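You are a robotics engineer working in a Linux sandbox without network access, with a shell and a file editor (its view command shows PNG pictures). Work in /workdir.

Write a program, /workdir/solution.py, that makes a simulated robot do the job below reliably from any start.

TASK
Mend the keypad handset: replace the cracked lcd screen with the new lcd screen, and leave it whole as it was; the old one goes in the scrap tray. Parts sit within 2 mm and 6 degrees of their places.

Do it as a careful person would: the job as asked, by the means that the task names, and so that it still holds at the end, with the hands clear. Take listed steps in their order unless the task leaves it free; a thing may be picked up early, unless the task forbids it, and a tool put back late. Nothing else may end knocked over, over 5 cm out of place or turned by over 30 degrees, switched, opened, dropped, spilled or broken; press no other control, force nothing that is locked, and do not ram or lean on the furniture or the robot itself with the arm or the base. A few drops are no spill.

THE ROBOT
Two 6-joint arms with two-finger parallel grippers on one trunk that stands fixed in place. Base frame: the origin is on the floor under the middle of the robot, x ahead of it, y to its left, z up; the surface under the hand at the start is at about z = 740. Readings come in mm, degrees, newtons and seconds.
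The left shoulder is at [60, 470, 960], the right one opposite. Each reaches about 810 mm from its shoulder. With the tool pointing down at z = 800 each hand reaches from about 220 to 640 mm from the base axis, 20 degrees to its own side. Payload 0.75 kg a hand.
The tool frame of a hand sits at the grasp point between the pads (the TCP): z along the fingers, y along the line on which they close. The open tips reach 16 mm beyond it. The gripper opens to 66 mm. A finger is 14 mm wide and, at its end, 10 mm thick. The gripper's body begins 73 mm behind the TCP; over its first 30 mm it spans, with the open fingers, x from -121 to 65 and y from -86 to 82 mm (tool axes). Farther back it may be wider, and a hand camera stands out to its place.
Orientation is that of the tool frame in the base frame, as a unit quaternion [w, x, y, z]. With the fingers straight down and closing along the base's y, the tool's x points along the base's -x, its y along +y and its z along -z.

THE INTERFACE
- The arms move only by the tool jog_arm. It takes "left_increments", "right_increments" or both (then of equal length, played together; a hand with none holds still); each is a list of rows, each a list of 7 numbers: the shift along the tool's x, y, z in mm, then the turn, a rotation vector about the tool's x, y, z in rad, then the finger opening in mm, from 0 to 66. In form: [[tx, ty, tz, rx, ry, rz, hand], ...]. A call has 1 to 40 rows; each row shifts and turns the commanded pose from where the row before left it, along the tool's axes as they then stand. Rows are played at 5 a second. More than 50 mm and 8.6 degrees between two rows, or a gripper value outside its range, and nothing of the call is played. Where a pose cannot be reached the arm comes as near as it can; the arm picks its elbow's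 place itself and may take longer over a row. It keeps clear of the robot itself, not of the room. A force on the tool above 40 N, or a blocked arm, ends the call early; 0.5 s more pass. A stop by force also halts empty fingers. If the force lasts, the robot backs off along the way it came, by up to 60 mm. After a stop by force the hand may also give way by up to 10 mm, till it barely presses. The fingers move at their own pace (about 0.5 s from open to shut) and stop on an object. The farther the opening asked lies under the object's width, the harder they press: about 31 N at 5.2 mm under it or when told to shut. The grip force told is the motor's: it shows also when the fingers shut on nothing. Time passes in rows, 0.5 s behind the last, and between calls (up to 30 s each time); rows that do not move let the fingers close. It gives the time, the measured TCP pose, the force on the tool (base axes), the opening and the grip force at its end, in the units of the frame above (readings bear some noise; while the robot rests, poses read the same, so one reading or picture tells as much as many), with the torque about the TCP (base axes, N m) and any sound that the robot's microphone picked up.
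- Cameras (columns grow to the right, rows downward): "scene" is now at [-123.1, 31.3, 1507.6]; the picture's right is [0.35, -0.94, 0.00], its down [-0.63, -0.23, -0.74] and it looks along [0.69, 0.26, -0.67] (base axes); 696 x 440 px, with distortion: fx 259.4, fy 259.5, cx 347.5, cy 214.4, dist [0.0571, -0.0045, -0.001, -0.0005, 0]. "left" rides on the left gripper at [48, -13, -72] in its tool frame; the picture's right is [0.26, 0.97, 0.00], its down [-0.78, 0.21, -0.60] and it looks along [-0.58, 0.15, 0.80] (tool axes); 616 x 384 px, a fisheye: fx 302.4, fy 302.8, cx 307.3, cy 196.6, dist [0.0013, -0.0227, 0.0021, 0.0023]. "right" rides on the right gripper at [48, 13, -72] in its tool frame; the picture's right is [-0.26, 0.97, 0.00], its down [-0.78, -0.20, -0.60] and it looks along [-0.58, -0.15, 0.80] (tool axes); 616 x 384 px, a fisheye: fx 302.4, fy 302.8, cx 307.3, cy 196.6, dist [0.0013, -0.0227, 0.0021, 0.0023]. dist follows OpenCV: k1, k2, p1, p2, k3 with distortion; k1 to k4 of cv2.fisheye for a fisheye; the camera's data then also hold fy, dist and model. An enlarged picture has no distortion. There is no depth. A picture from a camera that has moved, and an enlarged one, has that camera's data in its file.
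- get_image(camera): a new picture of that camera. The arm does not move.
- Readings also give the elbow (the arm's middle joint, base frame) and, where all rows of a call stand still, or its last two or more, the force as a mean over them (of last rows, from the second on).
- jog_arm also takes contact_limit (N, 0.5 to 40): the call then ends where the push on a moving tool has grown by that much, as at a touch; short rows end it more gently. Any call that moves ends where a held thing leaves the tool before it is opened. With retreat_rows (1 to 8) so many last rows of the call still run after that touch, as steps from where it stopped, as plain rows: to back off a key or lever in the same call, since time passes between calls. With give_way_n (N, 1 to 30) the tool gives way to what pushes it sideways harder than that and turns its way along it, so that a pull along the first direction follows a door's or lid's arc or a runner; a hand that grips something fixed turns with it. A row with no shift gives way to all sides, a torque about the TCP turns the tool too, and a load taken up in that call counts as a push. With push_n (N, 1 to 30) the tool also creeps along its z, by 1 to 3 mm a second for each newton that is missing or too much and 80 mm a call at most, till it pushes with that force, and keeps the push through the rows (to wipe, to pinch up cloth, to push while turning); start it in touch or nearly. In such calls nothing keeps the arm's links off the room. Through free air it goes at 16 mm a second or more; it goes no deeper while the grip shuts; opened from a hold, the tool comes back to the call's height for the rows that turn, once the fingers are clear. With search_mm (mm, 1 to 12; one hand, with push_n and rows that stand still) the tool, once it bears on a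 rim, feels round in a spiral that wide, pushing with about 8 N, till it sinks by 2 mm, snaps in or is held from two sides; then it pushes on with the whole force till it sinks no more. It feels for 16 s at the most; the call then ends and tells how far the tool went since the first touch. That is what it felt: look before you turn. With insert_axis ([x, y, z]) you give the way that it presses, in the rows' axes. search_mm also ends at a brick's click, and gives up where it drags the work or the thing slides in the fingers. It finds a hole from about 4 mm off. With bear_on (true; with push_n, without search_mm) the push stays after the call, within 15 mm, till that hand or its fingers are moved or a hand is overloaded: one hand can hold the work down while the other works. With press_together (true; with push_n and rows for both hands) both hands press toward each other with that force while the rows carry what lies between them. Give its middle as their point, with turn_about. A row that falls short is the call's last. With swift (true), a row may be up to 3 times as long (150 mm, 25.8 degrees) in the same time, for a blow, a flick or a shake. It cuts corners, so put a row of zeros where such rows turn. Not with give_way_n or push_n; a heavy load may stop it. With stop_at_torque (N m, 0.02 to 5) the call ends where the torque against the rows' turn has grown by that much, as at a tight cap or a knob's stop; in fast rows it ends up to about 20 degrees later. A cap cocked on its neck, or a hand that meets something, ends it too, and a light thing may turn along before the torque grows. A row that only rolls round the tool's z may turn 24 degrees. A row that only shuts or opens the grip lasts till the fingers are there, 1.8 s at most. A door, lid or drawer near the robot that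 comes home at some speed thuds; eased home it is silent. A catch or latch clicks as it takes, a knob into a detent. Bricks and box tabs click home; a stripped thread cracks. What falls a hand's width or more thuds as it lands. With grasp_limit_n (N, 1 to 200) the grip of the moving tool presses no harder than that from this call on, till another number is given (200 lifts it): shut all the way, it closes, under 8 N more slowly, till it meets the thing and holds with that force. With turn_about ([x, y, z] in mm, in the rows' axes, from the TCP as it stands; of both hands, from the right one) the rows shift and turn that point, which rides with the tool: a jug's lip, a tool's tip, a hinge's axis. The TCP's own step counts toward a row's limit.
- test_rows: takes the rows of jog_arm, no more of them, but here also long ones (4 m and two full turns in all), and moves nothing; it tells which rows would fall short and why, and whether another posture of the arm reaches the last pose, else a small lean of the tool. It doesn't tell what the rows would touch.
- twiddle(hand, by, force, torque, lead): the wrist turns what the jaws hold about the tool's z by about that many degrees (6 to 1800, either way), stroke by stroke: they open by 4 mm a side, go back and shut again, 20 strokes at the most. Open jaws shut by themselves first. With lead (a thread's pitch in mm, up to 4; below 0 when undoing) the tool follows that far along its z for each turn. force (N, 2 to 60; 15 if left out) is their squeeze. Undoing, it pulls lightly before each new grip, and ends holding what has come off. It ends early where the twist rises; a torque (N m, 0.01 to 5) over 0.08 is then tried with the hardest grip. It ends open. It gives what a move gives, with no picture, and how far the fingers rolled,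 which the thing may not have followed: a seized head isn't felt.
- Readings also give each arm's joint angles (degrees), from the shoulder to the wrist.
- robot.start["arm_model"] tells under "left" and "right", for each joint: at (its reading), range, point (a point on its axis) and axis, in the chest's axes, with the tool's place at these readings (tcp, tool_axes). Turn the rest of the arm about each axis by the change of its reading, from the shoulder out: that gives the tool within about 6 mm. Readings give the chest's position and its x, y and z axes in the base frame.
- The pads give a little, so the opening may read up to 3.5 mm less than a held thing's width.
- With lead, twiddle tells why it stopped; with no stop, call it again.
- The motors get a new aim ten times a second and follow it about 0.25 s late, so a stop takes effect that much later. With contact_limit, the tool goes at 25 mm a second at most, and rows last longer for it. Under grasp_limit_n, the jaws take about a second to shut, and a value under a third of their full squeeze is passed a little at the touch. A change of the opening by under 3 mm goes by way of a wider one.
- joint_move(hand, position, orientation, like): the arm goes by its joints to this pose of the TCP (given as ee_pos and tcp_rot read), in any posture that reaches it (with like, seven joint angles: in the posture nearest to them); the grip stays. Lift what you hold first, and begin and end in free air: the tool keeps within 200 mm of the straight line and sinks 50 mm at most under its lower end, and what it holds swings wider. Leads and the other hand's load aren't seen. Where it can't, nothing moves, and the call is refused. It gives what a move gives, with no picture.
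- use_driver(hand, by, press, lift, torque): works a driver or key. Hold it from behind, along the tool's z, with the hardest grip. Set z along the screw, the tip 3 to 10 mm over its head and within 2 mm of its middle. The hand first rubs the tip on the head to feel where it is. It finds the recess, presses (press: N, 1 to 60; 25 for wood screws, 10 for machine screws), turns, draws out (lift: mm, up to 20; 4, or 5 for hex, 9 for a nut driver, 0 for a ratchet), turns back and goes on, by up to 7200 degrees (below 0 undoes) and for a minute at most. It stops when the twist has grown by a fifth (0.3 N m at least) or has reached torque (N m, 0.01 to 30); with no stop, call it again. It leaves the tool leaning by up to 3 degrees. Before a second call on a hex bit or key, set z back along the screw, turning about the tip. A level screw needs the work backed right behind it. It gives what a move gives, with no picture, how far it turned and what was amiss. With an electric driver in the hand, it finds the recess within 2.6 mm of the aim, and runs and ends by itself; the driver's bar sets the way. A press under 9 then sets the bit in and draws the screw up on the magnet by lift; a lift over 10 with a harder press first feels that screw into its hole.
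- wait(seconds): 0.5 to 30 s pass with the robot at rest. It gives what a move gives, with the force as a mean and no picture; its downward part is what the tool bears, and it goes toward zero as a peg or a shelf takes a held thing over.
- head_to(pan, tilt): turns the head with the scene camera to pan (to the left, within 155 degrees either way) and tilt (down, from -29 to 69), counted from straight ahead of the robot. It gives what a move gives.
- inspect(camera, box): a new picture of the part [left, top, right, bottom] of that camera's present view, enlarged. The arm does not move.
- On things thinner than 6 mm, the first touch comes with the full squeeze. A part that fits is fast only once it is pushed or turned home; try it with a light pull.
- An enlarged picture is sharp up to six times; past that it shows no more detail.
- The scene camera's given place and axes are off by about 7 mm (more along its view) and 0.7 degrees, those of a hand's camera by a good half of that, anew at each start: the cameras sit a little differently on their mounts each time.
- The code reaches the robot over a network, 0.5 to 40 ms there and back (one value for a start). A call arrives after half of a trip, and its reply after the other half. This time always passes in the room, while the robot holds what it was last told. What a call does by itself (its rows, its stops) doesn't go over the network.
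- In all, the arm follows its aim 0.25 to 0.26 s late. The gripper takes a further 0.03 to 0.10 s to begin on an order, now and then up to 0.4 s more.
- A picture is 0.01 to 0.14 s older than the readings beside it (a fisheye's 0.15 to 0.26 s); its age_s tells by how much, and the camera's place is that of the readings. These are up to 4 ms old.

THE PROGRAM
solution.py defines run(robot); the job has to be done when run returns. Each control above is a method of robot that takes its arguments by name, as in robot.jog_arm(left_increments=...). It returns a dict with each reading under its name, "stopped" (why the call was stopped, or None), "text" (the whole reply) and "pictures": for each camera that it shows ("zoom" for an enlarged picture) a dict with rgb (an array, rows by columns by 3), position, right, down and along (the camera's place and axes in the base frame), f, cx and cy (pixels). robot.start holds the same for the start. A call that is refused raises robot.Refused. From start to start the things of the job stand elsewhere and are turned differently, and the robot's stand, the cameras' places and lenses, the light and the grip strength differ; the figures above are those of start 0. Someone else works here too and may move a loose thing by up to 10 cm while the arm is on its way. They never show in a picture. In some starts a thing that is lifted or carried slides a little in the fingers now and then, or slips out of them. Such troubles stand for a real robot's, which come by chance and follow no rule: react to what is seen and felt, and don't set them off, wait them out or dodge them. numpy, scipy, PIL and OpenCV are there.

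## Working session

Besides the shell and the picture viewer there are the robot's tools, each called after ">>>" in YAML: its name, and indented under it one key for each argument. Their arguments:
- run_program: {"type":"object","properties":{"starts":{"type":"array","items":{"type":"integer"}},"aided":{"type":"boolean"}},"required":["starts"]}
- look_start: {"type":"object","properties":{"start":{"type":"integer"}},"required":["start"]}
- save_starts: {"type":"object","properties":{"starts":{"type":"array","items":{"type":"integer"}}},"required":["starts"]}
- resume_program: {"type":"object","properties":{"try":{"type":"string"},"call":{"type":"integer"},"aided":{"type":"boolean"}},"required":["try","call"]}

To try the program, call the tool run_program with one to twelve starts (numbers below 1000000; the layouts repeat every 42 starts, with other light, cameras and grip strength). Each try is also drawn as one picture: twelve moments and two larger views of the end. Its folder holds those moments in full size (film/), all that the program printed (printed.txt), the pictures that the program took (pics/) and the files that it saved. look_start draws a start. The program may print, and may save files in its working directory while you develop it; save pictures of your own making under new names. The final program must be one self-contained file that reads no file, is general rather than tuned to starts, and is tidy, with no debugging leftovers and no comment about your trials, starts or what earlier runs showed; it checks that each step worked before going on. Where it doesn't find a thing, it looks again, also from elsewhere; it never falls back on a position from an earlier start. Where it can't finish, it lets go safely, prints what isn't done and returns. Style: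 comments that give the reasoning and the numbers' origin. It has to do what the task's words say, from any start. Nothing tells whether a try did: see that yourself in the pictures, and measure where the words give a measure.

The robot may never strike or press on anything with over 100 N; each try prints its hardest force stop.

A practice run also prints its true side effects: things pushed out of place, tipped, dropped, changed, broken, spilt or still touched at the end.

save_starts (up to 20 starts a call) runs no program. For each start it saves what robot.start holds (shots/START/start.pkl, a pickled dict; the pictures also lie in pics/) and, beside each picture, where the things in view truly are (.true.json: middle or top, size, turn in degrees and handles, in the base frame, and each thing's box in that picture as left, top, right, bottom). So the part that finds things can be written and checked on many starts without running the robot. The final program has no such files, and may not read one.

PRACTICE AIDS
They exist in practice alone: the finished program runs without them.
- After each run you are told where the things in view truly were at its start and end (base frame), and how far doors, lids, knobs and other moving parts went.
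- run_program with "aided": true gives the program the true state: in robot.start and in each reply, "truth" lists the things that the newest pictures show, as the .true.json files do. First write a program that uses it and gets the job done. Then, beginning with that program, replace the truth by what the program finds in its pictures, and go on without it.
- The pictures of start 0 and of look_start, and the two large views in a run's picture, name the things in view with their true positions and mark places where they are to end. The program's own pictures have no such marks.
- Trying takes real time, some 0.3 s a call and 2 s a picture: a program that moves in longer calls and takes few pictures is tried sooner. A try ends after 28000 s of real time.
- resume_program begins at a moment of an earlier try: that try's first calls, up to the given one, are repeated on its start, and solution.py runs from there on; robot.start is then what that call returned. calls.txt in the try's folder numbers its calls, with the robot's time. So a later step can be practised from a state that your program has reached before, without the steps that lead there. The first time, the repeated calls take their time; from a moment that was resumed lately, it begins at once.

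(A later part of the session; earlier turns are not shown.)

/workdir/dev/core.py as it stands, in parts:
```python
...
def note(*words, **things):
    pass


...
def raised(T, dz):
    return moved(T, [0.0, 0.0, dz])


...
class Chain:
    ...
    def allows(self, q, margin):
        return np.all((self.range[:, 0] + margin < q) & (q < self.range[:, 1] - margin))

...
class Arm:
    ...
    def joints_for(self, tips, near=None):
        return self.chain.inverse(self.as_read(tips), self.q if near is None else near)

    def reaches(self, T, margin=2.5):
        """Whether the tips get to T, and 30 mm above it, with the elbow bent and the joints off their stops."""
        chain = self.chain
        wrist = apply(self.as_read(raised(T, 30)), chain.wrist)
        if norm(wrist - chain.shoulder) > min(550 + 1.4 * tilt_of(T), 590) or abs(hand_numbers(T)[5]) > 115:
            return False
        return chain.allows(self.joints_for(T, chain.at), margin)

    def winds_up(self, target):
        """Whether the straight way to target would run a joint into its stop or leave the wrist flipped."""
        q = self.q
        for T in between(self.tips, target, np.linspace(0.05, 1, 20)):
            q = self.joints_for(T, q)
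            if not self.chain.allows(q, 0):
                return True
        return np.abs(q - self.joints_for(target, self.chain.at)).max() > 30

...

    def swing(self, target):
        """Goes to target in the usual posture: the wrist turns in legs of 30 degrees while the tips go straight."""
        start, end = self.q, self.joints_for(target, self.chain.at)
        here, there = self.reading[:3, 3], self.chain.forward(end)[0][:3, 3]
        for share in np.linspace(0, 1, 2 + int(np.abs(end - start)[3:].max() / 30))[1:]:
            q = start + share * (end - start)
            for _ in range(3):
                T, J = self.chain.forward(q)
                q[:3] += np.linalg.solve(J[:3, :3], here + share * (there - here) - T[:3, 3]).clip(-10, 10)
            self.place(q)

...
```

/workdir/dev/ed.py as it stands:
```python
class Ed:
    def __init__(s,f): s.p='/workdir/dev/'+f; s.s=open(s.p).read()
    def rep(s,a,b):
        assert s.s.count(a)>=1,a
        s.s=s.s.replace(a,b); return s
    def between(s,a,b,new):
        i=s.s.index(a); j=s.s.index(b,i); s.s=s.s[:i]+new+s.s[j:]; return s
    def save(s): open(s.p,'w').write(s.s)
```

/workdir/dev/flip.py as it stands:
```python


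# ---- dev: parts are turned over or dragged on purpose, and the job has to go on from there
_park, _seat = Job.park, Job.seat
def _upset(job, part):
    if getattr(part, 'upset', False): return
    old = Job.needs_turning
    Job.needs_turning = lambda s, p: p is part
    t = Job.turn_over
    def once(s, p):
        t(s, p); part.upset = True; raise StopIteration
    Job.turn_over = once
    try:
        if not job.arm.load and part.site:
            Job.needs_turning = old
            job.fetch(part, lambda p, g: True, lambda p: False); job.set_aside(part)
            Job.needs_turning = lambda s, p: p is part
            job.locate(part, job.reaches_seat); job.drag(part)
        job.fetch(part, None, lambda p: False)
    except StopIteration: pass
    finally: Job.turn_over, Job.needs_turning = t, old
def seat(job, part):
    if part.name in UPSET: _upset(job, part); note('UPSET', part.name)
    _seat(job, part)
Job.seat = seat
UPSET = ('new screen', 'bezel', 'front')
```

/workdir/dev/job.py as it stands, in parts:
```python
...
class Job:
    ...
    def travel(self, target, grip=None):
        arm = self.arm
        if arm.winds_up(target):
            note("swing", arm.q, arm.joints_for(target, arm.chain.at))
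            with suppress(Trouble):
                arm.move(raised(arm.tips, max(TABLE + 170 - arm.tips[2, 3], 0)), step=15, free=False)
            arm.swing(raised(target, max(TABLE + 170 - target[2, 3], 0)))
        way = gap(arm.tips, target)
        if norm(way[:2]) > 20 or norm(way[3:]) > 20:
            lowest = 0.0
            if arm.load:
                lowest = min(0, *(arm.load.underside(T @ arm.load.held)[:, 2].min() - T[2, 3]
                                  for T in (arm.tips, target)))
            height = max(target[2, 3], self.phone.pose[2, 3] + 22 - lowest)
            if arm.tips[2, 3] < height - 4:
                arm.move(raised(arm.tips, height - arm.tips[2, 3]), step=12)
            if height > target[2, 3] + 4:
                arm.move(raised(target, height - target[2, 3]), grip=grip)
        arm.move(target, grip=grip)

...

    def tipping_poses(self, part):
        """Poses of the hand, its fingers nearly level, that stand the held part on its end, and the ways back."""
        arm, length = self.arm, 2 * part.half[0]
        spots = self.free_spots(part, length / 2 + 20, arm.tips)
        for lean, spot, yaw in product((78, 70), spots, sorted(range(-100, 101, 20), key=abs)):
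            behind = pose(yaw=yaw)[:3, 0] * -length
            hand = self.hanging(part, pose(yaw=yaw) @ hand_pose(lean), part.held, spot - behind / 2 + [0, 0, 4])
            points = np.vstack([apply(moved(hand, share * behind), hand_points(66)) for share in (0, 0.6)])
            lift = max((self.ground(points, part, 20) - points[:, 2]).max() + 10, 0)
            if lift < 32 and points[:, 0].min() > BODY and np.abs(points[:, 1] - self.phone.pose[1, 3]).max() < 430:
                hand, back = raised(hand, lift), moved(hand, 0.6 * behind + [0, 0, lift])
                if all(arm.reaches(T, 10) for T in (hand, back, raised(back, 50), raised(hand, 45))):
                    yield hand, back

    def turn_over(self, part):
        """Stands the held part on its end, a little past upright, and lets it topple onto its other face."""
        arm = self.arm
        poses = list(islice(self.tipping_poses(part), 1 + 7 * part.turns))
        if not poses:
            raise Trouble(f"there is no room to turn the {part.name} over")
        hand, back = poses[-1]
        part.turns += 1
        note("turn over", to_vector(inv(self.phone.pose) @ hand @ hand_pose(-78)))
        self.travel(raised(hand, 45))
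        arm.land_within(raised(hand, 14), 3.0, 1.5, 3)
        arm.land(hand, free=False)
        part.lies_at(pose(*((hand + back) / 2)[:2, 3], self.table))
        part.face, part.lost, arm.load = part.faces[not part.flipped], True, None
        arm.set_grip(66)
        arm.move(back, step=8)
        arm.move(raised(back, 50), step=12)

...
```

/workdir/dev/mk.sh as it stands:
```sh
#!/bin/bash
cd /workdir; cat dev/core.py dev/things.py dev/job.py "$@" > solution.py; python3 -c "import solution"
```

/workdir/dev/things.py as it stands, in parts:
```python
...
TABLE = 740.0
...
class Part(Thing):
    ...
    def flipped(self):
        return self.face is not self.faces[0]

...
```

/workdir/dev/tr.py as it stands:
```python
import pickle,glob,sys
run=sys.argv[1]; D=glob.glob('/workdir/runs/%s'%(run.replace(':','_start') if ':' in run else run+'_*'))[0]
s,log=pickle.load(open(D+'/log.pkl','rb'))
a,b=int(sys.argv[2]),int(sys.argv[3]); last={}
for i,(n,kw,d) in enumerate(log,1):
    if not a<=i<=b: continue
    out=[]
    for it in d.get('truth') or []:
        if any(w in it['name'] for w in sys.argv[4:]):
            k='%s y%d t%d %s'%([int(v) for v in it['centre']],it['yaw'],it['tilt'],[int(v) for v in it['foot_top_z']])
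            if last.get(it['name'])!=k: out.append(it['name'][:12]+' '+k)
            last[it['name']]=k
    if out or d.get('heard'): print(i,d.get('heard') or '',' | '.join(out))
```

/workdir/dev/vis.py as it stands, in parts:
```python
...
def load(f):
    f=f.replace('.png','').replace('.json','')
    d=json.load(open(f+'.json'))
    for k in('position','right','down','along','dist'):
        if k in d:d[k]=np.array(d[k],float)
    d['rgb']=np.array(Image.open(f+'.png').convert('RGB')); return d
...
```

```bash
cd /workdir; cat > dev/jl.py <<'E'
import pickle,sys,numpy as np
np.set_printoptions(linewidth=200,precision=0,suppress=True)
st,log=pickle.load(open('/workdir/runs/%s/log.pkl'%sys.argv[1].replace(':','_start'),'rb'))
side=sys.argv[4] if len(sys.argv)>4 else 'right'
for i in range(int(sys.argv[2])-1,int(sys.argv[3])):
    n,kw,d=log[i]
    if n=='inspect': continue
    print(i+1,n[:5],len(kw.get(side+'_increments',[])),np.array(d.get(side+'_ee_pos',[0])),np.array(d.get(side+'_joint angles',[0])),np.array(kw.get('like',[])), '%.0f'%d.get('time',0))
E
python3 dev/jl.py 045:137 177 212
```

```text
177 jog_a 8 [ 430. -190.  777.] [ 27.  35.   0. 100.  36.  43.  80.] [] 342
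178 jog_a 17 [ 430. -190.  921.] [27. 20.  0. 94. 27. 62. 95.] [] 346
179 joint 0 [ 425. -189.  919.] [24. 20.  0. 98. 39. 61. 66.] [23. 20.  0. 97. 39. 61. 66.] 347
180 joint 0 [ 423. -192.  919.] [ 20.  20.   0. 103.  52.  61.  37.] [ 20.  20.   0. 102.  52.  61.  37.] 348
181 joint 0 [ 419. -194.  917.] [ 17.  20.   0. 108.  64.  60.   8.] [ 17.  20.   0. 108.  64.  61.   8.] 349
182 joint 0 [ 414. -196.  914.] [ 16.  20.   0. 114.  76.  60. -21.] [ 15.  20.   0. 114.  76.  61. -21.] 350
183 joint 0 [ 409. -198.  913.] [ 15.  19.   0. 121.  89.  60. -50.] [ 14.  19.   0. 121.  89.  60. -50.] 351
184 joint 0 [ 405. -202.  913.] [ 15.  18.   0. 128. 101.  60. -79.] [ 15.  18.   0. 127. 101.  60. -79.] 352
185 joint 0 [ 400. -205.  914.] [  16.   17.    0.  133.  113.   59. -108.] [  17.   17.    0.  133.  113.   60. -109.] 353
186 joint 0 [ 394. -206.  914.] [  19.   15.    0.  139.  125.   59. -137.] [  19.   15.    0.  139.  126.   59. -138.] 354
187 joint 0 [ 388. -206.  914.] [  23.   14.    0.  143.  138.   59. -166.] [  23.   14.    0.  143.  138.   59. -167.] 355
188 jog_a 10 [ 386. -205.  854.] [  23.   28.    0.  142.  142.   68. -175.] [] 357
189 jog_a 4 [ 388. -203.  880.] [  23.   22.    0.  142.  140.   64. -172.] [] 358
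190 joint 0 [ 388. -204.  880.] [  23.   22.    0.  142.  140.   64. -172.] [  23.   22.    0.  142.  140.   64. -172.] 359
191 jog_a 10 [ 386. -205.  917.] [  23.   13.    0.  143.  137.   57. -165.] [] 362
192 joint 0 [ 385. -200.  915.] [  24.    6.    0.  136.  109.   38. -136.] [  24.    6.    0.  135.  108.   38. -135.] 363
193 joint 0 [ 384. -191.  916.] [  32.    2.    0.  131.   81.   19. -107.] [  32.    2.    0.  129.   80.   19. -106.] 364
194 jog_a 13 [ 386. -164.  846.] [  31.   30.    0.  137.  149.   65. -175.] [] 367
195 jog_a 4 [ 387. -163.  872.] [  31.   25.    0.  138.  147.   61. -172.] [] 368
196 joint 0 [ 387. -163.  870.] [  31.   25.    0.  138.  147.   60. -172.] [  31.   25.    0.  138.  147.   61. -172.] 369
197 jog_a 11 [ 384. -165.  917.] [  31.   14.    0.  139.  143.   51. -165.] [] 372
198 joint 0 [ 420. -144.  919.] [  31.   19.    0.  131.  143.   51. -164.] [  31.   20.    0.  130.  143.   52. -164.] 373
199 jog_a 10 [ 426. -144.  846.] [  31.   34.    0.  128.  148.   61. -172.] [] 376
200 jog_a 11 [ 424. -143.  840.] [  31.   36.    0.  128.  149.   63. -175.] [] 377
201 jog_a 4 [ 425. -142.  863.] [  31.   31.    0.  128.  147.   60. -173.] [] 378
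202 joint 0 [ 425. -142.  863.] [  31.   31.    0.  129.  148.   60. -173.] [  31.   31.    0.  129.  147.   60. -173.] 379
203 jog_a 11 [ 422. -143.  916.] [  31.   20.    0.  130.  144.   52. -166.] [] 382
204 joint 0 [ 416. -155.  917.] [  25.   21.    0.  128.  124.   56. -139.] [  24.   22.    0.  127.  125.   57. -139.] 383
205 joint 0 [ 417. -167.  918.] [  19.   23.    0.  122.  106.   61. -111.] [  19.   23.    0.  122.  106.   62. -111.] 384
206 joint 0 [ 417. -180.  918.] [ 16.  24.   0. 114.  87.  66. -83.] [ 15.  25.   0. 114.  87.  66. -83.] 386
207 joint 0 [ 416. -195.  918.] [ 15.  25.   0. 106.  69.  71. -56.] [ 14.  26.   0. 105.  69.  71. -55.] 387
208 joint 0 [ 417. -208.  920.] [ 17.  25.   0.  96.  50.  76. -28.] [ 17.  26.   0.  95.  50.  76. -28.] 388
209 joint 0 [ 416. -213.  923.] [22. 26.  0. 87. 31. 80.  0.] [23. 26.  0. 86. 31. 80.  0.] 389
210 joint 0 [ 412. -218.  924.] [30. 26.  0. 81. 13. 85. 28.] [30. 27.  0. 80. 13. 85. 28.] 390
211 joint 0 [ 407. -224.  926.] [38. 27.  0. 79. -6. 90. 56.] [38. 28.  0. 78. -6. 90. 56.] 391
212 joint 0 [ 402. -232.  926.] [ 46.  30.   0.  80. -24.  94.  83.] [ 46.  30.   0.  79. -25.  95.  84.] 392
```

```bash
cd /workdir/dev; python3 - <<'E'
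import sys; sys.path.insert(0,'/workdir/dev')
from ed import Ed
e=Ed('core.py')
e.rep('''        return chain.allows(self.joints_for(T, chain.at), margin)
''','''        return chain.allows(self.posture(T), margin)
''')
e.rep('''    def reaches(self, T, margin=2.5):''','''    def posture(self, tips):
        """The joints for that pose; of the wrist's two ways to take it, the one with the forearm rolled less."""
        q = self.joints_for(tips, self.chain.at)
        both = np.array([q, q * [1, 1, 1, 1, -1, 1] + [0, 0, 0, 180, 0, 180]])
        return min((both + 180) % 360 - 180, key=lambda joints: abs(joints[3]))

    def reaches(self, T, margin=2.5):''')
e.rep('''np.abs(q - self.joints_for(target, self.chain.at)).max() > 30''','''np.abs(q - self.posture(target)).max() > 30''')
e.rep('''    def swing(self, target):
        """Goes to target in the usual posture: the wrist turns in legs of 30 degrees while the tips go straight."""
        start, end = self.q, self.joints_for(target, self.chain.at)
''','''    def swing(self, target, height=0.0):
        """Takes the posture for target, height mm above it; the wrist turns by 30 degrees a leg, the tips go straight."""
        start, end = self.q, self.joints_for(raised(target, height), self.posture(target))
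''')
e.save()
e=Ed('job.py')
e.rep('''note("swing", arm.q, arm.joints_for(target, arm.chain.at))''','''note("swing", arm.q, arm.posture(target))''')
e.rep('''arm.swing(raised(target, max(TABLE + 170 - target[2, 3], 0)))''','''arm.swing(target, max(TABLE + 170 - target[2, 3], 0))''')
e.rep('''    def tipping_poses(self, part):''','''    def tipping_poses(self, part, lean):''')
e.rep('''        for lean, spot, yaw in product((78, 70), spots, sorted(range(-100, 101, 20), key=abs)):''','''        for spot, yaw in product(spots, sorted(range(-100, 101, 20), key=abs)):''')
e.rep('''        poses = list(islice(self.tipping_poses(part), 1 + 7 * part.turns))
''','''        poses = list(islice(self.tipping_poses(part, 78), 1 + 5 * part.turns)) or list(self.tipping_poses(part, 73))[:1]
''')
e.save()
E
cd ..; dev/mk.sh dev/hook.py dev/flip.py; grep -n "def turn_over" -A22 dev/job.py
```

```text
582:    def turn_over(self, part):
583-        """Stands the held part on its end, a little past upright, and lets it topple onto its other face."""
584-        arm = self.arm
585-        poses = list(islice(self.tipping_poses(part, 78), 1 + 5 * part.turns)) or list(self.tipping_poses(part, 73))[:1]
586-        if not poses:
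587-            raise Trouble(f"there is no room to turn the {part.name} over")
588-        hand, back = poses[-1]
589-        part.turns += 1
590-        note("turn over", to_vector(inv(self.phone.pose) @ hand @ hand_pose(-78)))
591-        self.travel(raised(hand, 45))
592-        arm.land_within(raised(hand, 14), 3.0, 1.5, 3)
593-        arm.land(hand, free=False)
594-        part.lies_at(pose(*((hand + back) / 2)[:2, 3], self.table))
595-        part.face, part.lost, arm.load = part.faces[not part.flipped], True, None
596-        arm.set_grip(66)
597-        arm.move(back, step=8)
598-        arm.move(raised(back, 50), step=12)
599-
600-    # ---- the steps
601-
602-    def out_of_the_way(self, part):
603-        points = part.underside(part.pose)
604-        apart = norm(points - self.new.pose[:3, 3], axis=1).min() > 50
```

```bash
cd /workdir/dev; python3 - <<'E'
import sys; sys.path.insert(0,'/workdir/dev')
from ed import Ed
e=Ed('job.py')
e.rep('''        poses = list(islice(self.tipping_poses(part, 78), 1 + 5 * part.turns)) or list(self.tipping_poses(part, 73))[:1]
        if not poses:
''','''        for lean in (78, 74, 70):
            poses = list(islice(self.tipping_poses(part, lean), 1 + 5 * part.turns))
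            if poses:
                break
        else:
''')
e.save()
E
cd ..; dev/mk.sh dev/hook.py dev/flip.py
```

```text
(no output)
```

>>> run_program:
  starts: [96,130,137,99]
  aided: true

```text
start 96: the program ran to its end; ended at 1490 s after 547 calls; force stops 0; side effects: none; picture: runs/046_start96/film.png
truly, at the start (base frame, mm): new lcd screen middle [362.0, -279.0, 755.0], turned -73.0 degrees; keypad phone middle [415.0, -100.0, 767.0], turned -90.0 degrees; keypad middle [387.0, -100.0, 774.0], turned -90.0 degrees; phone front middle [415.0, -100.0, 772.0], turned -90.0 degrees; cracked lcd screen middle [439.0, -100.0, 772.0], turned -90.0 degrees; scrap top [435.0, 81.0, 744.0], turned -65.0 degrees; spare screen board middle [412.0, -293.0, 750.0], turned -73.0 degrees; phone holder middle [415.0, -100.0, 753.0], turned -90.0 degrees; replacement screen middle [355.0, -583.0, 754.0], turned -90.0 degrees; scrap tray middle [435.0, 81.0, 751.0], turned -65.0 degrees; pressure plate middle [515.0, -583.0, 757.0], turned -90.0 degrees; purple phone middle [355.0, -675.0, 757.0], turned -90.0 degrees; phone board middle [435.0, -675.0, 746.0], turned -90.0 degrees
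truly, at the end (base frame, mm): new lcd screen middle [439.0, -100.0, 772.0], turned -90.0 degrees; keypad phone middle [415.0, -100.0, 767.0], turned -90.0 degrees; keypad middle [387.0, -100.0, 774.0], turned -90.0 degrees; screen bezel middle [504.0, -521.0, 768.0], turned -109.0 degrees; phone front middle [425.0, -328.0, 757.0], turned -73.0 degrees; cracked lcd screen middle [433.0, 80.0, 746.0], turned -30.0 degrees; scrap top [435.0, 81.0, 744.0], turned -65.0 degrees; spare screen board middle [412.0, -293.0, 750.0], turned -73.0 degrees; folded blue t-shirt middle [455.0, 496.0, 769.0], turned -89.0 degrees; folded blue t-shirt middle [461.0, 488.0, 749.0], turned -91.0 degrees; replacement screen middle [355.0, -583.0, 754.0], turned -90.0 degrees; phone holder middle [415.0, -100.0, 753.0], turned -90.0 degrees; scrap tray middle [435.0, 81.0, 751.0], turned -65.0 degrees; pressure plate middle [515.0, -583.0, 757.0], turned -90.0 degrees; purple phone middle [355.0, -675.0, 757.0], turned -90.0 degrees; phone board middle [435.0, -675.0, 746.0], turned -90.0 degrees
Stopped, because the bezel was not found.
Not done: seat the bezel.
Not done: seat the front.
calls 547 downs 1 stirs 0 lands 24 ['294 right arm was stopped: out of reach', '298 right arm was stopped: out of reach', '347 bezel was not found', '363 bezel was not found', '381 bezel was not found'] injected 0

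start 130: the program ran to its end; ended at 1050 s after 525 calls; force stops 0; side effects: none; picture: runs/046_start130/film.png
truly, at the start (base frame, mm): new lcd screen middle [346.0, -142.0, 755.0], turned -118.0 degrees; keypad middle [337.0, 0.0, 774.0], turned -90.0 degrees; phone front middle [365.0, 0.0, 772.0], turned -90.0 degrees; cracked lcd screen middle [389.0, 0.0, 772.0], turned -90.0 degrees; scrap top [390.0, 197.0, 744.0], turned -117.0 degrees; scrap tray middle [390.0, 197.0, 751.0], turned -117.0 degrees; phone holder middle [365.0, 0.0, 753.0], turned -90.0 degrees; spare screen board middle [372.0, -187.0, 750.0], turned -118.0 degrees; keypad phone leaflet middle [701.0, 13.0, 873.0], turned -108.0 degrees
truly, at the end (base frame, mm): new lcd screen middle [389.0, 0.0, 772.0], turned -90.0 degrees; keypad phone middle [365.0, 0.0, 767.0], turned -90.0 degrees; keypad middle [337.0, 0.0, 774.0], turned -90.0 degrees; screen bezel middle [389.0, 0.0, 773.0], turned 90.0 degrees; phone front middle [365.0, 0.0, 772.0], turned -90.0 degrees; cracked lcd screen middle [389.0, 197.0, 746.0], turned -134.0 degrees; scrap top [390.0, 197.0, 744.0], turned -117.0 degrees; replacement screen middle [305.0, -483.0, 754.0], turned -90.0 degrees; spare screen board middle [372.0, -187.0, 750.0], turned -118.0 degrees; scrap tray middle [390.0, 197.0, 751.0], turned -117.0 degrees; pressure plate middle [465.0, -483.0, 757.0], turned -90.0 degrees; purple phone middle [305.0, -575.0, 757.0], turned -90.0 degrees; phone board middle [385.0, -575.0, 746.0], turned -90.0 degrees; folded blue t-shirt middle [405.0, 596.0, 769.0], turned -89.0 degrees; folded blue t-shirt middle [411.0, 588.0, 749.0], turned -91.0 degrees; foam pad middle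 [465.0, -575.0, 755.0], turned -90.0 degrees
calls 525 downs 3 stirs 2 lands 45 ['130 right arm was stopped: stopped in row 11 (right hand): the held th', '286 right arm was stopped: out of reach', '346 right arm was stopped: stopped in row 17 (right hand): the held th'] injected 0

start 137: the program ran to its end; ended at 1016 s after 501 calls; force stops 0; side effects: none; picture: runs/046_start137/film.png
truly, at the start (base frame, mm): new lcd screen middle [497.0, -239.0, 755.0], turned -62.0 degrees; keypad middle [437.0, -50.0, 774.0], turned -90.0 degrees; phone front middle [465.0, -50.0, 772.0], turned -90.0 degrees; cracked lcd screen middle [489.0, -50.0, 772.0], turned -90.0 degrees; scrap top [500.0, 115.0, 744.0], turned -102.0 degrees; scrap tray middle [500.0, 115.0, 751.0], turned -102.0 degrees; phone holder middle [465.0, -50.0, 753.0], turned -90.0 degrees; spare screen board middle [549.0, -243.0, 750.0], turned -62.0 degrees
truly, at the end (base frame, mm): new lcd screen middle [489.0, -50.0, 772.0], turned -89.0 degrees; keypad phone middle [465.0, -50.0, 767.0], turned -90.0 degrees; keypad middle [437.0, -50.0, 774.0], turned -90.0 degrees; screen bezel middle [489.0, -50.0, 773.0], turned -90.0 degrees; phone front middle [465.0, -50.0, 772.0], turned -90.0 degrees; cracked lcd screen middle [498.0, 104.0, 746.0], turned -47.0 degrees; scrap top [500.0, 115.0, 744.0], turned -102.0 degrees; replacement screen middle [405.0, -533.0, 754.0], turned -90.0 degrees; spare screen board middle [549.0, -243.0, 750.0], turned -62.0 degrees; folded blue t-shirt middle [505.0, 546.0, 769.0], turned -89.0 degrees; folded blue t-shirt middle [511.0, 538.0, 749.0], turned -91.0 degrees; scrap tray middle [500.0, 115.0, 751.0], turned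 -102.0 degrees; purple phone middle [405.0, -625.0, 757.0], turned -90.0 degrees; phone holder middle [465.0, -50.0, 753.0], turned -90.0 degrees; pressure plate middle [565.0, -533.0, 757.0], turned -90.0 degrees; phone board middle [485.0, -625.0, 746.0], turned -90.0 degrees
calls 501 downs 3 stirs 2 lands 42 [] injected 0

start 99: the program ran to its end; ended at 1154 s after 598 calls; force stops 0; side effects: none; picture: runs/046_start99/film.png
truly, at the start (base frame, mm): new lcd screen middle [311.0, -229.0, 755.0], turned -92.0 degrees; keypad phone middle [365.0, -50.0, 767.0], turned -90.0 degrees; keypad middle [337.0, -50.0, 774.0], turned -90.0 degrees; screen bezel middle [389.0, -50.0, 773.0], turned -90.0 degrees; phone front middle [365.0, -50.0, 772.0], turned -90.0 degrees; cracked lcd screen middle [389.0, -50.0, 772.0], turned -90.0 degrees; scrap top [356.0, 127.0, 744.0], turned -119.0 degrees; spare screen board middle [355.0, -259.0, 750.0], turned -92.0 degrees; scrap tray middle [356.0, 127.0, 751.0], turned -119.0 degrees; phone holder middle [365.0, -50.0, 753.0], turned -90.0 degrees; pressure plate middle [465.0, -533.0, 757.0], turned -90.0 degrees; keypad phone leaflet middle [729.0, -103.0, 873.0], turned -101.0 degrees; replacement screen middle [305.0, -533.0, 754.0], turned -90.0 degrees; foam pad middle [465.0, -625.0, 755.0], turned -90.0 degrees; phone board middle [385.0, -625.0, 746.0], turned -90.0 degrees
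truly, at the end (base frame, mm): new lcd screen middle [389.0, -50.0, 772.0], turned -90.0 degrees; keypad phone middle [365.0, -50.0, 767.0], turned -90.0 degrees; keypad middle [337.0, -50.0, 774.0], turned -90.0 degrees; screen bezel middle [389.0, -50.0, 773.0], turned -90.0 degrees; phone front middle [357.0, -294.0, 757.0], turned -91.0 degrees; cracked lcd screen middle [357.0, 129.0, 746.0], turned -23.0 degrees; scrap top [356.0, 127.0, 744.0], turned -119.0 degrees; spare screen board middle [355.0, -259.0, 750.0], turned -92.0 degrees; replacement screen middle [305.0, -533.0, 754.0], turned -90.0 degrees; folded blue t-shirt middle [405.0, 546.0, 769.0], turned -89.0 degrees; scrap tray middle [356.0, 127.0, 751.0], turned -119.0 degrees; folded blue t-shirt middle [411.0, 538.0, 749.0], turned -91.0 degrees; pressure plate middle [465.0, -533.0, 757.0], turned -90.0 degrees; phone holder middle [365.0, -50.0, 753.0], turned -90.0 degrees; purple phone middle [305.0, -625.0, 757.0], turned -90.0 degrees; phone board middle [385.0, -625.0, 746.0], turned -90.0 degrees
Stopped, because there is no room to turn the front over.
Not done: seat the front.
calls 598 downs 2 stirs 1 lands 53 ['206 right arm was stopped: stopped in row 7 (right hand): the held thi', '295 right arm was stopped: stopped in row 18 (right hand): the held th', '400 right arm was stopped: stopped in row 9 (right hand): the held thi', '482re is no room to turn the front over', '484re is no room to turn the front over'] injected 0
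```

```bash
cd /workdir; f(){ grep -E "TROUBLE|>> .*(stopped|reach)|drag|turn over|swing|found" runs/046_start$1/notes.txt | awk -v a=$2 -v b=$3 '$1>=a && $1<=b' | cut -c1-190 | sed 's/  */ /g'; }; f 96 270 350; echo; f 130 278 292; echo; f 99 440 490; python3 dev/tr.py 046:96 322 340 "bezel"; python3 dev/jl.py 046:96 288 300;  python3 dev/jl.py 046:130 282 290
```

```text
278 turn over [78.00 -353.61 21.37 0.00 -0.00 3.53]
278 swing [48.00 48.36 73.07 -13.89 80.87 -25.47] [3.48 31.02 149.67 3.25 -78.35 1.09]
294 >> right hand out of reach, approached as far as the arm can: row 9 (row 9: the arm can't take that pose from this posture; short by 10.0 mm and 7.0 degrees)
294 TROUBLE the right arm was stopped: out of reach
296 >> right hand out of reach, approached as far as the arm can: row 1 (row 1: the arm can't take that pose from this posture; short by 8.0 mm and 0.0 degrees)
298 >> right hand out of reach, approached as far as the arm can: row 2 (row 2: the arm can't take that pose from this posture; short by 11.0 mm and 5.0 degrees)
298 TROUBLE the right arm was stopped: out of reach
300 >> right hand out of reach, approached as far as the arm can: row 1 (row 1: the arm can't take that pose from this posture; short by 8.0 mm and 0.0 degrees)
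303 k63 found bezel(BACK) 86/86+5 [40.93 -373.53 -31.07 -0.45 0.23 -34.85]
315 turn over [116.87 -379.60 21.37 0.00 -0.00 -16.47]
315 swing [9.72 35.33 98.56 -18.01 66.47 -31.42] [12.45 31.82 138.84 33.76 -69.54 -4.38]
328 swing [16.26 29.31 144.13 37.51 -72.09 -3.00] [-2.01 17.33 105.70 1.54 53.05 -2.90]
347 TROUBLE the bezel was not found

286 >> right hand out of reach, approached as far as the arm can: row 8 (row 8: the arm would meet the robot's body; short by 3.0 mm and 0.0 degrees)
286 TROUBLE the right arm was stopped: out of reach
291 >> right hand out of reach, approached as far as the arm can: row 12 (row 12: joint 6 at its end (1 is at the shoulder); short by 12.0 mm and 3.0 degrees)

460 drag [-0.00 -50.00 0.00]
466 >> stopped in row 8 (right hand): the force on the tool changed by as much as was asked; the commanded pose now lies on the row's line, as far along as the tool got
470 k102 found front 64/79+18 [4.37 -244.10 -15.18 -0.40 0.35 -0.59]
482 TROUBLE there is no room to turn the front over
484 TROUBLE there is no room to turn the front over
486 TROUBLE there is no room to turn the front over
488 TROUBLE there is no room to turn the front over
322  screen bezel [516, -481, 835] y152 t77 [813, 856]
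323  screen bezel [513, -483, 798] y150 t79 [776, 819]
324  screen bezel [514, -485, 799] y152 t79 [778, 820]
325  screen bezel [514, -483, 786] y152 t79 [764, 807]
326  screen bezel [504, -521, 768] y-109 t90 [740, 795]
288 jog_a 11 [ 457. -456.  812.] [  3.  40.   0. 147.   3. -85.   1.] [] 554
289 jog_a 11 [ 458. -456.  800.] [  4.  43.   0. 146.   3. -87.   2.] [] 557
290 jog_a 3 [ 458. -457.  800.] [  4.  43.   0. 146.   3. -87.   2.] [] 559
291 jog_a 9 [ 426. -455.  796.] [  4.  46.   0. 151.   4. -94.   2.] [] 561
292 jog_a 12 [ 427. -461.  853.] [  4.  29.   0. 156.   4. -83.   1.] [] 564
293 jog_a 8 [ 426. -461.  858.] [  4.  28.   0. 156.   4. -82.   1.] [] 566
294 jog_a 20 [ 426. -459.  863.] [  2.   1.   0. 143.  22.  -2. -20.] [] 568
295 jog_a 2 [ 426. -459.  865.] [  2.   0.   0. 142.  25.  -1. -22.] [] 570
296 jog_a 4 [ 427. -459.  865.] [  2.   0.   0. 142.  25.  -1. -22.] [] 570
297 joint 0 [ 428. -460.  866.] [  2.   0.   0. 142.  27.  -1. -25.] [  2.   0.   0. 142.  25.  -1. -22.] 571
298 jog_a 13 [ 426. -458.  865.] [  2.   0.   0. 142.  28.  -1. -25.] [] 572
299 jog_a 2 [ 426. -458.  868.] [  2.  -0.   0. 142.  28.  -0. -25.] [] 573
300 jog_a 4 [ 426. -458.  868.] [  2.  -0.   0. 142.  28.  -0. -25.] [] 574
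282 jog_a 10 [270. 187. 837.] [ 69.  54.   0.  79. -21. -30.  16.] [] 543
283 jog_a 11 [272. 189. 823.] [ 69.  57.   0.  77. -20. -34.  14.] [] 546
284 jog_a 11 [275. 189. 808.] [ 69.  59.   0.  76. -19. -35.  13.] [] 549
285 jog_a 3 [276. 189. 809.] [ 69.  60.   0.  76. -19. -35.  13.] [] 551
286 jog_a 9 [271. 159. 805.] [ 68.  56.   0.  85. -17. -40.  11.] [] 553
287 jog_a 2 [271. 159. 805.] [ 68.  56.   0.  85. -17. -40.  11.] [] 554
288 jog_a 4 [271. 159. 836.] [ 68.  52.   0.  87. -18. -38.  12.] [] 555
289 joint 0 [272. 158. 832.] [ 68.  52.   0.  87. -18. -37.  12.] [ 68.  51.   0.  87. -18. -38.  12.] 556
290 jog_a 12 [271. 156. 884.] [ 68.  44.   0.  90. -22. -31.  15.] [] 559
```

```bash
cd /workdir/dev; python3 - <<'E'
import sys; sys.path.insert(0,'/workdir/dev')
from ed import Ed
e=Ed('core.py')
e.rep('''        """Whether the straight way to target would run a joint into its stop or leave the wrist flipped."""''','''        """Whether the straight way to target runs a joint into its stop, or flips the wrist or bends it through zero."""''')
e.rep('''            if not self.chain.allows(q, 0):''','''            if not self.chain.allows(q, 0) or q[4] * self.q[4] < 0:''')
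e.save()
E
cd ..; dev/mk.sh dev/hook.py dev/drop.py
```

```text
(no output)
```

>>> run_program:
  starts: [96,97,99,102,126,127,128,129]
  aided: true

```text
start 96: the program ran to its end; ended at 615 s after 336 calls; force stops 0; side effects: none; picture: runs/047_start96/film.png
truly, at the start (base frame, mm): new lcd screen middle [362.0, -279.0, 755.0], turned -73.0 degrees; keypad phone middle [415.0, -100.0, 767.0], turned -90.0 degrees; keypad middle [387.0, -100.0, 774.0], turned -90.0 degrees; phone front middle [415.0, -100.0, 772.0], turned -90.0 degrees; cracked lcd screen middle [439.0, -100.0, 772.0], turned -90.0 degrees; scrap top [435.0, 81.0, 744.0], turned -65.0 degrees; spare screen board middle [412.0, -293.0, 750.0], turned -73.0 degrees; phone holder middle [415.0, -100.0, 753.0], turned -90.0 degrees; replacement screen middle [355.0, -583.0, 754.0], turned -90.0 degrees; scrap tray middle [435.0, 81.0, 751.0], turned -65.0 degrees; pressure plate middle [515.0, -583.0, 757.0], turned -90.0 degrees; purple phone middle [355.0, -675.0, 757.0], turned -90.0 degrees; phone board middle [435.0, -675.0, 746.0], turned -90.0 degrees
truly, at the end (base frame, mm): new lcd screen middle [439.0, -100.0, 772.0], turned -90.0 degrees; keypad phone middle [415.0, -100.0, 767.0], turned -90.0 degrees; keypad middle [387.0, -100.0, 774.0], turned -90.0 degrees; screen bezel middle [439.0, -100.0, 773.0], turned -90.0 degrees; phone front middle [415.0, -100.0, 772.0], turned -90.0 degrees; cracked lcd screen middle [431.0, 80.0, 746.0], turned -30.0 degrees; scrap top [435.0, 81.0, 744.0], turned -65.0 degrees; spare screen board middle [412.0, -293.0, 750.0], turned -73.0 degrees; folded blue t-shirt middle [455.0, 496.0, 769.0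], turned -89.0 degrees; folded blue t-shirt middle [461.0, 488.0, 749.0], turned -91.0 degrees; replacement screen middle [355.0, -583.0, 754.0], turned -90.0 degrees; phone holder middle [415.0, -100.0, 753.0], turned -90.0 degrees; scrap tray middle [435.0, 81.0, 751.0], turned -65.0 degrees; pressure plate middle [515.0, -583.0, 757.0], turned -90.0 degrees; purple phone middle [355.0, -675.0, 757.0], turned -90.0 degrees; phone board middle [435.0, -675.0, 746.0], turned -90.0 degrees
calls 336 downs 3 stirs 2 lands 23 ['100 right arm was stopped: stopped in row 6 (right hand): the held thi'] injected 5

start 97: the program ran to its end; ended at 791 s after 400 calls; force stops 0; side effects: none; picture: runs/047_start97/film.png
truly, at the start (base frame, mm): new lcd screen middle [420.0, -256.0, 755.0], turned -105.0 degrees; keypad phone middle [465.0, -100.0, 767.0], turned -90.0 degrees; keypad middle [437.0, -100.0, 774.0], turned -90.0 degrees; phone front middle [465.0, -100.0, 772.0], turned -90.0 degrees; cracked lcd screen middle [489.0, -100.0, 772.0], turned -90.0 degrees; scrap top [475.0, 108.0, 744.0], turned -68.0 degrees; spare screen board middle [456.0, -294.0, 750.0], turned -105.0 degrees; scrap tray middle [475.0, 108.0, 751.0], turned -68.0 degrees; phone holder middle [465.0, -100.0, 753.0], turned -90.0 degrees; replacement screen middle [405.0, -583.0, 754.0], turned -90.0 degrees; pressure plate middle [565.0, -583.0, 757.0], turned -90.0 degrees; purple phone middle [405.0, -675.0, 757.0], turned -90.0 degrees; phone board middle [485.0, -675.0, 746.0], turned -90.0 degrees; foam pad middle [565.0, -675.0, 755.0], turned -90.0 degrees
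truly, at the end (base frame, mm): new lcd screen middle [489.0, -100.0, 772.0], turned -90.0 degrees; keypad phone middle [465.0, -100.0, 767.0], turned -90.0 degrees; keypad middle [437.0, -100.0, 774.0], turned -90.0 degrees; screen bezel middle [489.0, -100.0, 773.0], turned -90.0 degrees; phone front middle [465.0, -100.0, 772.0], turned -90.0 degrees; cracked lcd screen middle [474.0, 108.0, 746.0], turned 142.0 degrees; scrap top [475.0, 108.0, 744.0], turned -68.0 degrees; spare screen board middle [456.0, -294.0, 750.0], turned -105.0 degrees; folded blue t-shirt middle [505.0, 496.0, 769.0], turned -89.0 degrees; folded blue t-shirt middle [511.0, 488.0, 749.0], turned -91.0 degrees; replacement screen middle [405.0, -583.0, 754.0], turned -90.0 degrees; scrap tray middle [475.0, 108.0, 751.0], turned -68.0 degrees; phone holder middle [465.0, -100.0, 753.0], turned -90.0 degrees; purple phone middle [405.0, -675.0, 757.0], turned -90.0 degrees; pressure plate middle [565.0, -583.0, 757.0], turned -90.0 degrees
calls 400 downs 4 stirs 2 lands 27 ['324 fingers do not get down beside the front', '337 fingers did not get hold of the front', '350 fingers did not get hold of the front'] injected 6

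start 99: the program ran to its end; ended at 860 s after 452 calls; force stops 3, the hardest at 40 N; side effects: none; picture: runs/047_start99/film.png
truly, at the start (base frame, mm): new lcd screen middle [311.0, -229.0, 755.0], turned -92.0 degrees; keypad phone middle [365.0, -50.0, 767.0], turned -90.0 degrees; keypad middle [337.0, -50.0, 774.0], turned -90.0 degrees; screen bezel middle [389.0, -50.0, 773.0], turned -90.0 degrees; phone front middle [365.0, -50.0, 772.0], turned -90.0 degrees; cracked lcd screen middle [389.0, -50.0, 772.0], turned -90.0 degrees; scrap top [356.0, 127.0, 744.0], turned -119.0 degrees; spare screen board middle [355.0, -259.0, 750.0], turned -92.0 degrees; scrap tray middle [356.0, 127.0, 751.0], turned -119.0 degrees; phone holder middle [365.0, -50.0, 753.0], turned -90.0 degrees; pressure plate middle [465.0, -533.0, 757.0], turned -90.0 degrees; keypad phone leaflet middle [729.0, -103.0, 873.0], turned -101.0 degrees; replacement screen middle [305.0, -533.0, 754.0], turned -90.0 degrees; foam pad middle [465.0, -625.0, 755.0], turned -90.0 degrees; phone board middle [385.0, -625.0, 746.0], turned -90.0 degrees
truly, at the end (base frame, mm): new lcd screen middle [389.0, -50.0, 772.0], turned -90.0 degrees; keypad phone middle [365.0, -50.0, 767.0], turned -90.0 degrees; keypad middle [337.0, -50.0, 774.0], turned -90.0 degrees; screen bezel middle [389.0, -50.0, 773.0], turned -90.0 degrees; phone front middle [365.0, -50.0, 772.0], turned -90.0 degrees; cracked lcd screen middle [356.0, 128.0, 746.0], turned -138.0 degrees; scrap top [356.0, 127.0, 744.0], turned -119.0 degrees; spare screen board middle [355.0, -259.0, 750.0], turned -92.0 degrees; replacement screen middle [305.0, -533.0, 754.0], turned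 -90.0 degrees; folded blue t-shirt middle [405.0, 546.0, 769.0], turned -89.0 degrees; folded blue t-shirt middle [411.0, 538.0, 749.0], turned -91.0 degrees; scrap tray middle [356.0, 127.0, 751.0], turned -119.0 degrees; pressure plate middle [465.0, -533.0, 757.0], turned -90.0 degrees; phone holder middle [365.0, -50.0, 753.0], turned -90.0 degrees; purple phone middle [305.0, -625.0, 757.0], turned -90.0 degrees; phone board middle [385.0, -625.0, 746.0], turned -90.0 degrees
calls 452 downs 3 stirs 3 lands 38 ['262 right arm was stopped: stopped in row 10 (right hand): the force o', '275 right arm was stopped: stopped in row 11 (right hand): the force o', '290 right arm was stopped: stopped in row 11 (right hand): the force o', '398 fingers do not get down beside the front', '413 fingers do not get down beside the front'] injected 5

start 102: the program ran to its end; ended at 622 s after 320 calls; force stops 0; side effects: none; picture: runs/047_start102/film.png
truly, at the start (base frame, mm): new lcd screen middle [354.0, -256.0, 755.0], turned -94.0 degrees; keypad phone middle [415.0, -150.0, 767.0], turned -90.0 degrees; keypad middle [387.0, -150.0, 774.0], turned -90.0 degrees; phone front middle [415.0, -150.0, 772.0], turned -90.0 degrees; cracked lcd screen middle [439.0, -150.0, 772.0], turned -90.0 degrees; scrap top [382.0, 11.0, 744.0], turned -125.0 degrees; scrap tray middle [382.0, 11.0, 751.0], turned -125.0 degrees; phone holder middle [415.0, -150.0, 753.0], turned -90.0 degrees; spare screen board middle [396.0, -287.0, 750.0], turned -94.0 degrees; replacement screen middle [355.0, -633.0, 754.0], turned -90.0 degrees; keypad phone leaflet middle [682.0, -212.0, 873.0], turned -74.0 degrees; pressure plate middle [515.0, -633.0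, 757.0], turned -90.0 degrees
truly, at the end (base frame, mm): new lcd screen middle [439.0, -150.0, 772.0], turned -90.0 degrees; keypad phone middle [415.0, -150.0, 767.0], turned -90.0 degrees; keypad middle [387.0, -150.0, 774.0], turned -90.0 degrees; screen bezel middle [439.0, -150.0, 773.0], turned -90.0 degrees; phone front middle [415.0, -150.0, 772.0], turned -90.0 degrees; cracked lcd screen middle [379.0, 17.0, 746.0], turned -56.0 degrees; scrap top [382.0, 11.0, 744.0], turned -125.0 degrees; spare screen board middle [396.0, -288.0, 750.0], turned -94.0 degrees; folded blue t-shirt middle [455.0, 446.0, 769.0], turned -89.0 degrees; folded blue t-shirt middle [461.0, 438.0, 749.0], turned -91.0 degrees; phone holder middle [415.0, -150.0, 753.0], turned -90.0 degrees; replacement screen middle [355.0, -633.0, 754.0], turned -90.0 degrees; scrap tray middle [382.0, 11.0, 751.0], turned -125.0 degrees; keypad phone leaflet middle [682.0, -212.0, 873.0], turned -74.0 degrees; pressure plate middle [515.0, -633.0, 757.0], turned -90.0 degrees
calls 320 downs 3 stirs 2 lands 21 [] injected 4

start 126: the program ran to its end; ended at 534 s after 288 calls; force stops 0; side effects: none; picture: runs/047_start126/film.png
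truly, at the start (base frame, mm): new lcd screen middle [358.0, -122.0, 755.0], turned -104.0 degrees; keypad middle [387.0, 0.0, 774.0], turned -90.0 degrees; phone front middle [415.0, 0.0, 772.0], turned -90.0 degrees; cracked lcd screen middle [439.0, 0.0, 772.0], turned -90.0 degrees; scrap top [416.0, 205.0, 744.0], turned -59.0 degrees; scrap tray middle [416.0, 205.0, 751.0], turned -59.0 degrees; spare screen board middle [394.0, -160.0, 750.0], turned -104.0 degrees; phone holder middle [415.0, 0.0, 753.0], turned -90.0 degrees; keypad phone leaflet middle [668.0, 77.0, 873.0], turned -74.0 degrees
truly, at the end (base frame, mm): new lcd screen middle [439.0, 0.0, 772.0], turned -90.0 degrees; keypad phone middle [415.0, 0.0, 767.0], turned -90.0 degrees; keypad middle [387.0, 0.0, 774.0], turned -90.0 degrees; screen bezel middle [439.0, 0.0, 773.0], turned -90.0 degrees; phone front middle [415.0, 0.0, 772.0], turned -90.0 degrees; cracked lcd screen middle [416.0, 204.0, 746.0], turned -127.0 degrees; scrap top [416.0, 205.0, 744.0], turned -59.0 degrees; replacement screen middle [355.0, -483.0, 754.0], turned -90.0 degrees; scrap tray middle [416.0, 205.0, 751.0], turned -59.0 degrees; spare screen board middle [393.0, -160.0, 750.0], turned -104.0 degrees; purple phone middle [355.0, -575.0, 757.0], turned -90.0 degrees; pressure plate middle [515.0, -483.0, 757.0], turned -90.0 degrees; phone board middle [435.0, -575.0, 746.0], turned -90.0 degrees; folded blue t-shirt middle [455.0, 596.0, 769.0], turned -89.0 degrees; folded blue t-shirt middle [461.0, 588.0, 749.0], turned -91.0 degrees; foam pad middle [515.0, -575.0, 755.0], turned -90.0 degrees
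calls 288 downs 3 stirs 2 lands 20 [] injected 3

start 127: the program ran to its end; ended at 556 s after 306 calls; force stops 0; side effects: none; picture: runs/047_start127/film.png
truly, at the start (base frame, mm): new lcd screen middle [429.0, -179.0, 755.0], turned -99.0 degrees; keypad middle [437.0, -50.0, 774.0], turned -90.0 degrees; phone front middle [465.0, -50.0, 772.0], turned -90.0 degrees; cracked lcd screen middle [489.0, -50.0, 772.0], turned -90.0 degrees; scrap top [496.0, 109.0, 744.0], turned -61.0 degrees; spare screen board middle [468.0, -214.0, 750.0], turned -99.0 degrees; phone holder middle [465.0, -50.0, 753.0], turned -90.0 degrees; scrap tray middle [496.0, 109.0, 751.0], turned -61.0 degrees; replacement screen middle [405.0, -533.0, 754.0], turned -90.0 degrees
truly, at the end (base frame, mm): new lcd screen middle [489.0, -50.0, 772.0], turned -90.0 degrees; keypad phone middle [465.0, -50.0, 767.0], turned -90.0 degrees; keypad middle [437.0, -50.0, 774.0], turned -90.0 degrees; screen bezel middle [489.0, -50.0, 773.0], turned -90.0 degrees; phone front middle [465.0, -50.0, 772.0], turned -90.0 degrees; cracked lcd screen middle [495.0, 109.0, 746.0], turned -36.0 degrees; scrap top [496.0, 109.0, 744.0], turned -61.0 degrees; spare screen board middle [469.0, -214.0, 750.0], turned -99.0 degrees; replacement screen middle [405.0, -533.0, 754.0], turned -90.0 degrees; folded blue t-shirt middle [505.0, 546.0, 769.0], turned -89.0 degrees; folded blue t-shirt middle [511.0, 538.0, 749.0], turned -91.0 degrees; scrap tray middle [496.0, 109.0, 751.0], turned -61.0 degrees; purple phone middle [405.0, -625.0, 757.0], turned -90.0 degrees; pressure plate middle [565.0, -533.0, 757.0], turned -90.0 degrees; phone holder middle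 [465.0, -50.0, 753.0], turned -90.0 degrees; phone board middle [485.0, -625.0, 746.0], turned -90.0 degrees
calls 306 downs 3 stirs 1 lands 24 ['216 fingers do not get down beside the bezel'] injected 4

start 128: the program ran to its end; ended at 942 s after 536 calls; force stops 0; side effects: none; picture: runs/047_start128/film.png
truly, at the start (base frame, mm): new lcd screen middle [298.0, -186.0, 755.0], turned -107.0 degrees; keypad phone middle [365.0, -50.0, 767.0], turned -90.0 degrees; keypad middle [337.0, -50.0, 774.0], turned -90.0 degrees; phone front middle [365.0, -50.0, 772.0], turned -90.0 degrees; cracked lcd screen middle [389.0, -50.0, 772.0], turned -90.0 degrees; scrap top [403.0, 137.0, 744.0], turned -127.0 degrees; spare screen board middle [332.0, -225.0, 750.0], turned -107.0 degrees; phone holder middle [365.0, -50.0, 753.0], turned -90.0 degrees; scrap tray middle [403.0, 137.0, 751.0], turned -127.0 degrees; keypad phone leaflet middle [700.0, -173.0, 873.0], turned -73.0 degrees; replacement screen middle [305.0, -533.0, 754.0], turned -90.0 degrees; pressure plate middle [465.0, -533.0, 757.0], turned -90.0 degrees
truly, at the end (base frame, mm): new lcd screen middle [389.0, -50.0, 772.0], turned -90.0 degrees; keypad phone middle [365.0, -50.0, 767.0], turned -90.0 degrees; keypad middle [337.0, -50.0, 774.0], turned -90.0 degrees; screen bezel middle [389.0, -50.0, 773.0], turned -90.0 degrees; phone front middle [365.0, -50.0, 772.0], turned -90.0 degrees; cracked lcd screen middle [401.0, 137.0, 746.0], turned -46.0 degrees; scrap top [403.0, 137.0, 744.0], turned -127.0 degrees; spare screen board middle [334.0, -234.0, 750.0], turned -105.0 degrees; folded blue t-shirt middle [405.0, 546.0, 769.0], turned -89.0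 degrees; replacement screen middle [305.0, -533.0, 754.0], turned -90.0 degrees; folded blue t-shirt middle [411.0, 538.0, 749.0], turned -91.0 degrees; scrap tray middle [403.0, 137.0, 751.0], turned -127.0 degrees; pressure plate middle [465.0, -533.0, 757.0], turned -90.0 degrees; phone holder middle [365.0, -50.0, 753.0], turned -90.0 degrees; purple phone middle [305.0, -625.0, 757.0], turned -90.0 degrees; phone board middle [385.0, -625.0, 746.0], turned -90.0 degrees
calls 536 downs 3 stirs 4 lands 39 ['219 fingers do not get down beside the new screen', '243 fingers do not get down beside the new screen', '278 fingers do not get down beside the new screen', '328 fingers do not get down beside the new screen', '361 fingers do not get down beside the new screen'] injected 5

start 129: the program ran to its end; ended at 3922 s after 1204 calls; force stops 0; side effects: none; picture: runs/047_start129/film.png
truly, at the start (base frame, mm): new lcd screen middle [408.0, -206.0, 755.0], turned -91.0 degrees; keypad phone middle [465.0, -100.0, 767.0], turned -90.0 degrees; keypad middle [437.0, -100.0, 774.0], turned -90.0 degrees; phone front middle [465.0, -100.0, 772.0], turned -90.0 degrees; cracked lcd screen middle [489.0, -100.0, 772.0], turned -90.0 degrees; scrap top [402.0, 105.0, 744.0], turned -87.0 degrees; scrap tray middle [402.0, 105.0, 751.0], turned -87.0 degrees; spare screen board middle [451.0, -235.0, 750.0], turned -91.0 degrees; phone holder middle [465.0, -100.0, 753.0], turned -90.0 degrees
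truly, at the end (base frame, mm): new lcd screen middle [467.0, -130.0, 769.0], turned -85.0 degrees; keypad phone middle [465.0, -100.0, 767.0], turned -90.0 degrees; keypad middle [437.0, -100.0, 774.0], turned -90.0 degrees; screen bezel middle [369.0, -356.0, 742.0], turned -91.0 degrees; phone front middle [453.0, -273.0, 757.0], turned -92.0 degrees; cracked lcd screen middle [400.0, 106.0, 746.0], turned -44.0 degrees; scrap top [399.0, 104.0, 744.0], turned -87.0 degrees; spare screen board middle [451.0, -236.0, 750.0], turned -91.0 degrees; folded blue t-shirt middle [505.0, 496.0, 769.0], turned -89.0 degrees; folded blue t-shirt middle [511.0, 488.0, 749.0], turned -91.0 degrees; scrap tray middle [399.0, 104.0, 751.0], turned -87.0 degrees; replacement screen middle [405.0, -583.0, 754.0], turned -90.0 degrees; phone holder middle [465.0, -100.0, 753.0], turned -90.0 degrees; purple phone middle [405.0, -675.0, 757.0], turned -90.0 degrees; pressure plate middle [565.0, -583.0, 757.0], turned -90.0 degrees
Stopped, because the hand's camera does not find the new screen.
Not done: seat the new screen.
Not done: seat the bezel.
Not done: seat the front.
calls 1204 downs 0 stirs 0 lands 14 ["295 hand's camera does not find the new screen", '327 new screen is no longer where it was', "438 hand's camera does not find the new screen", '467 new screen was not found', '531 new screen was not found'] injected 3
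```

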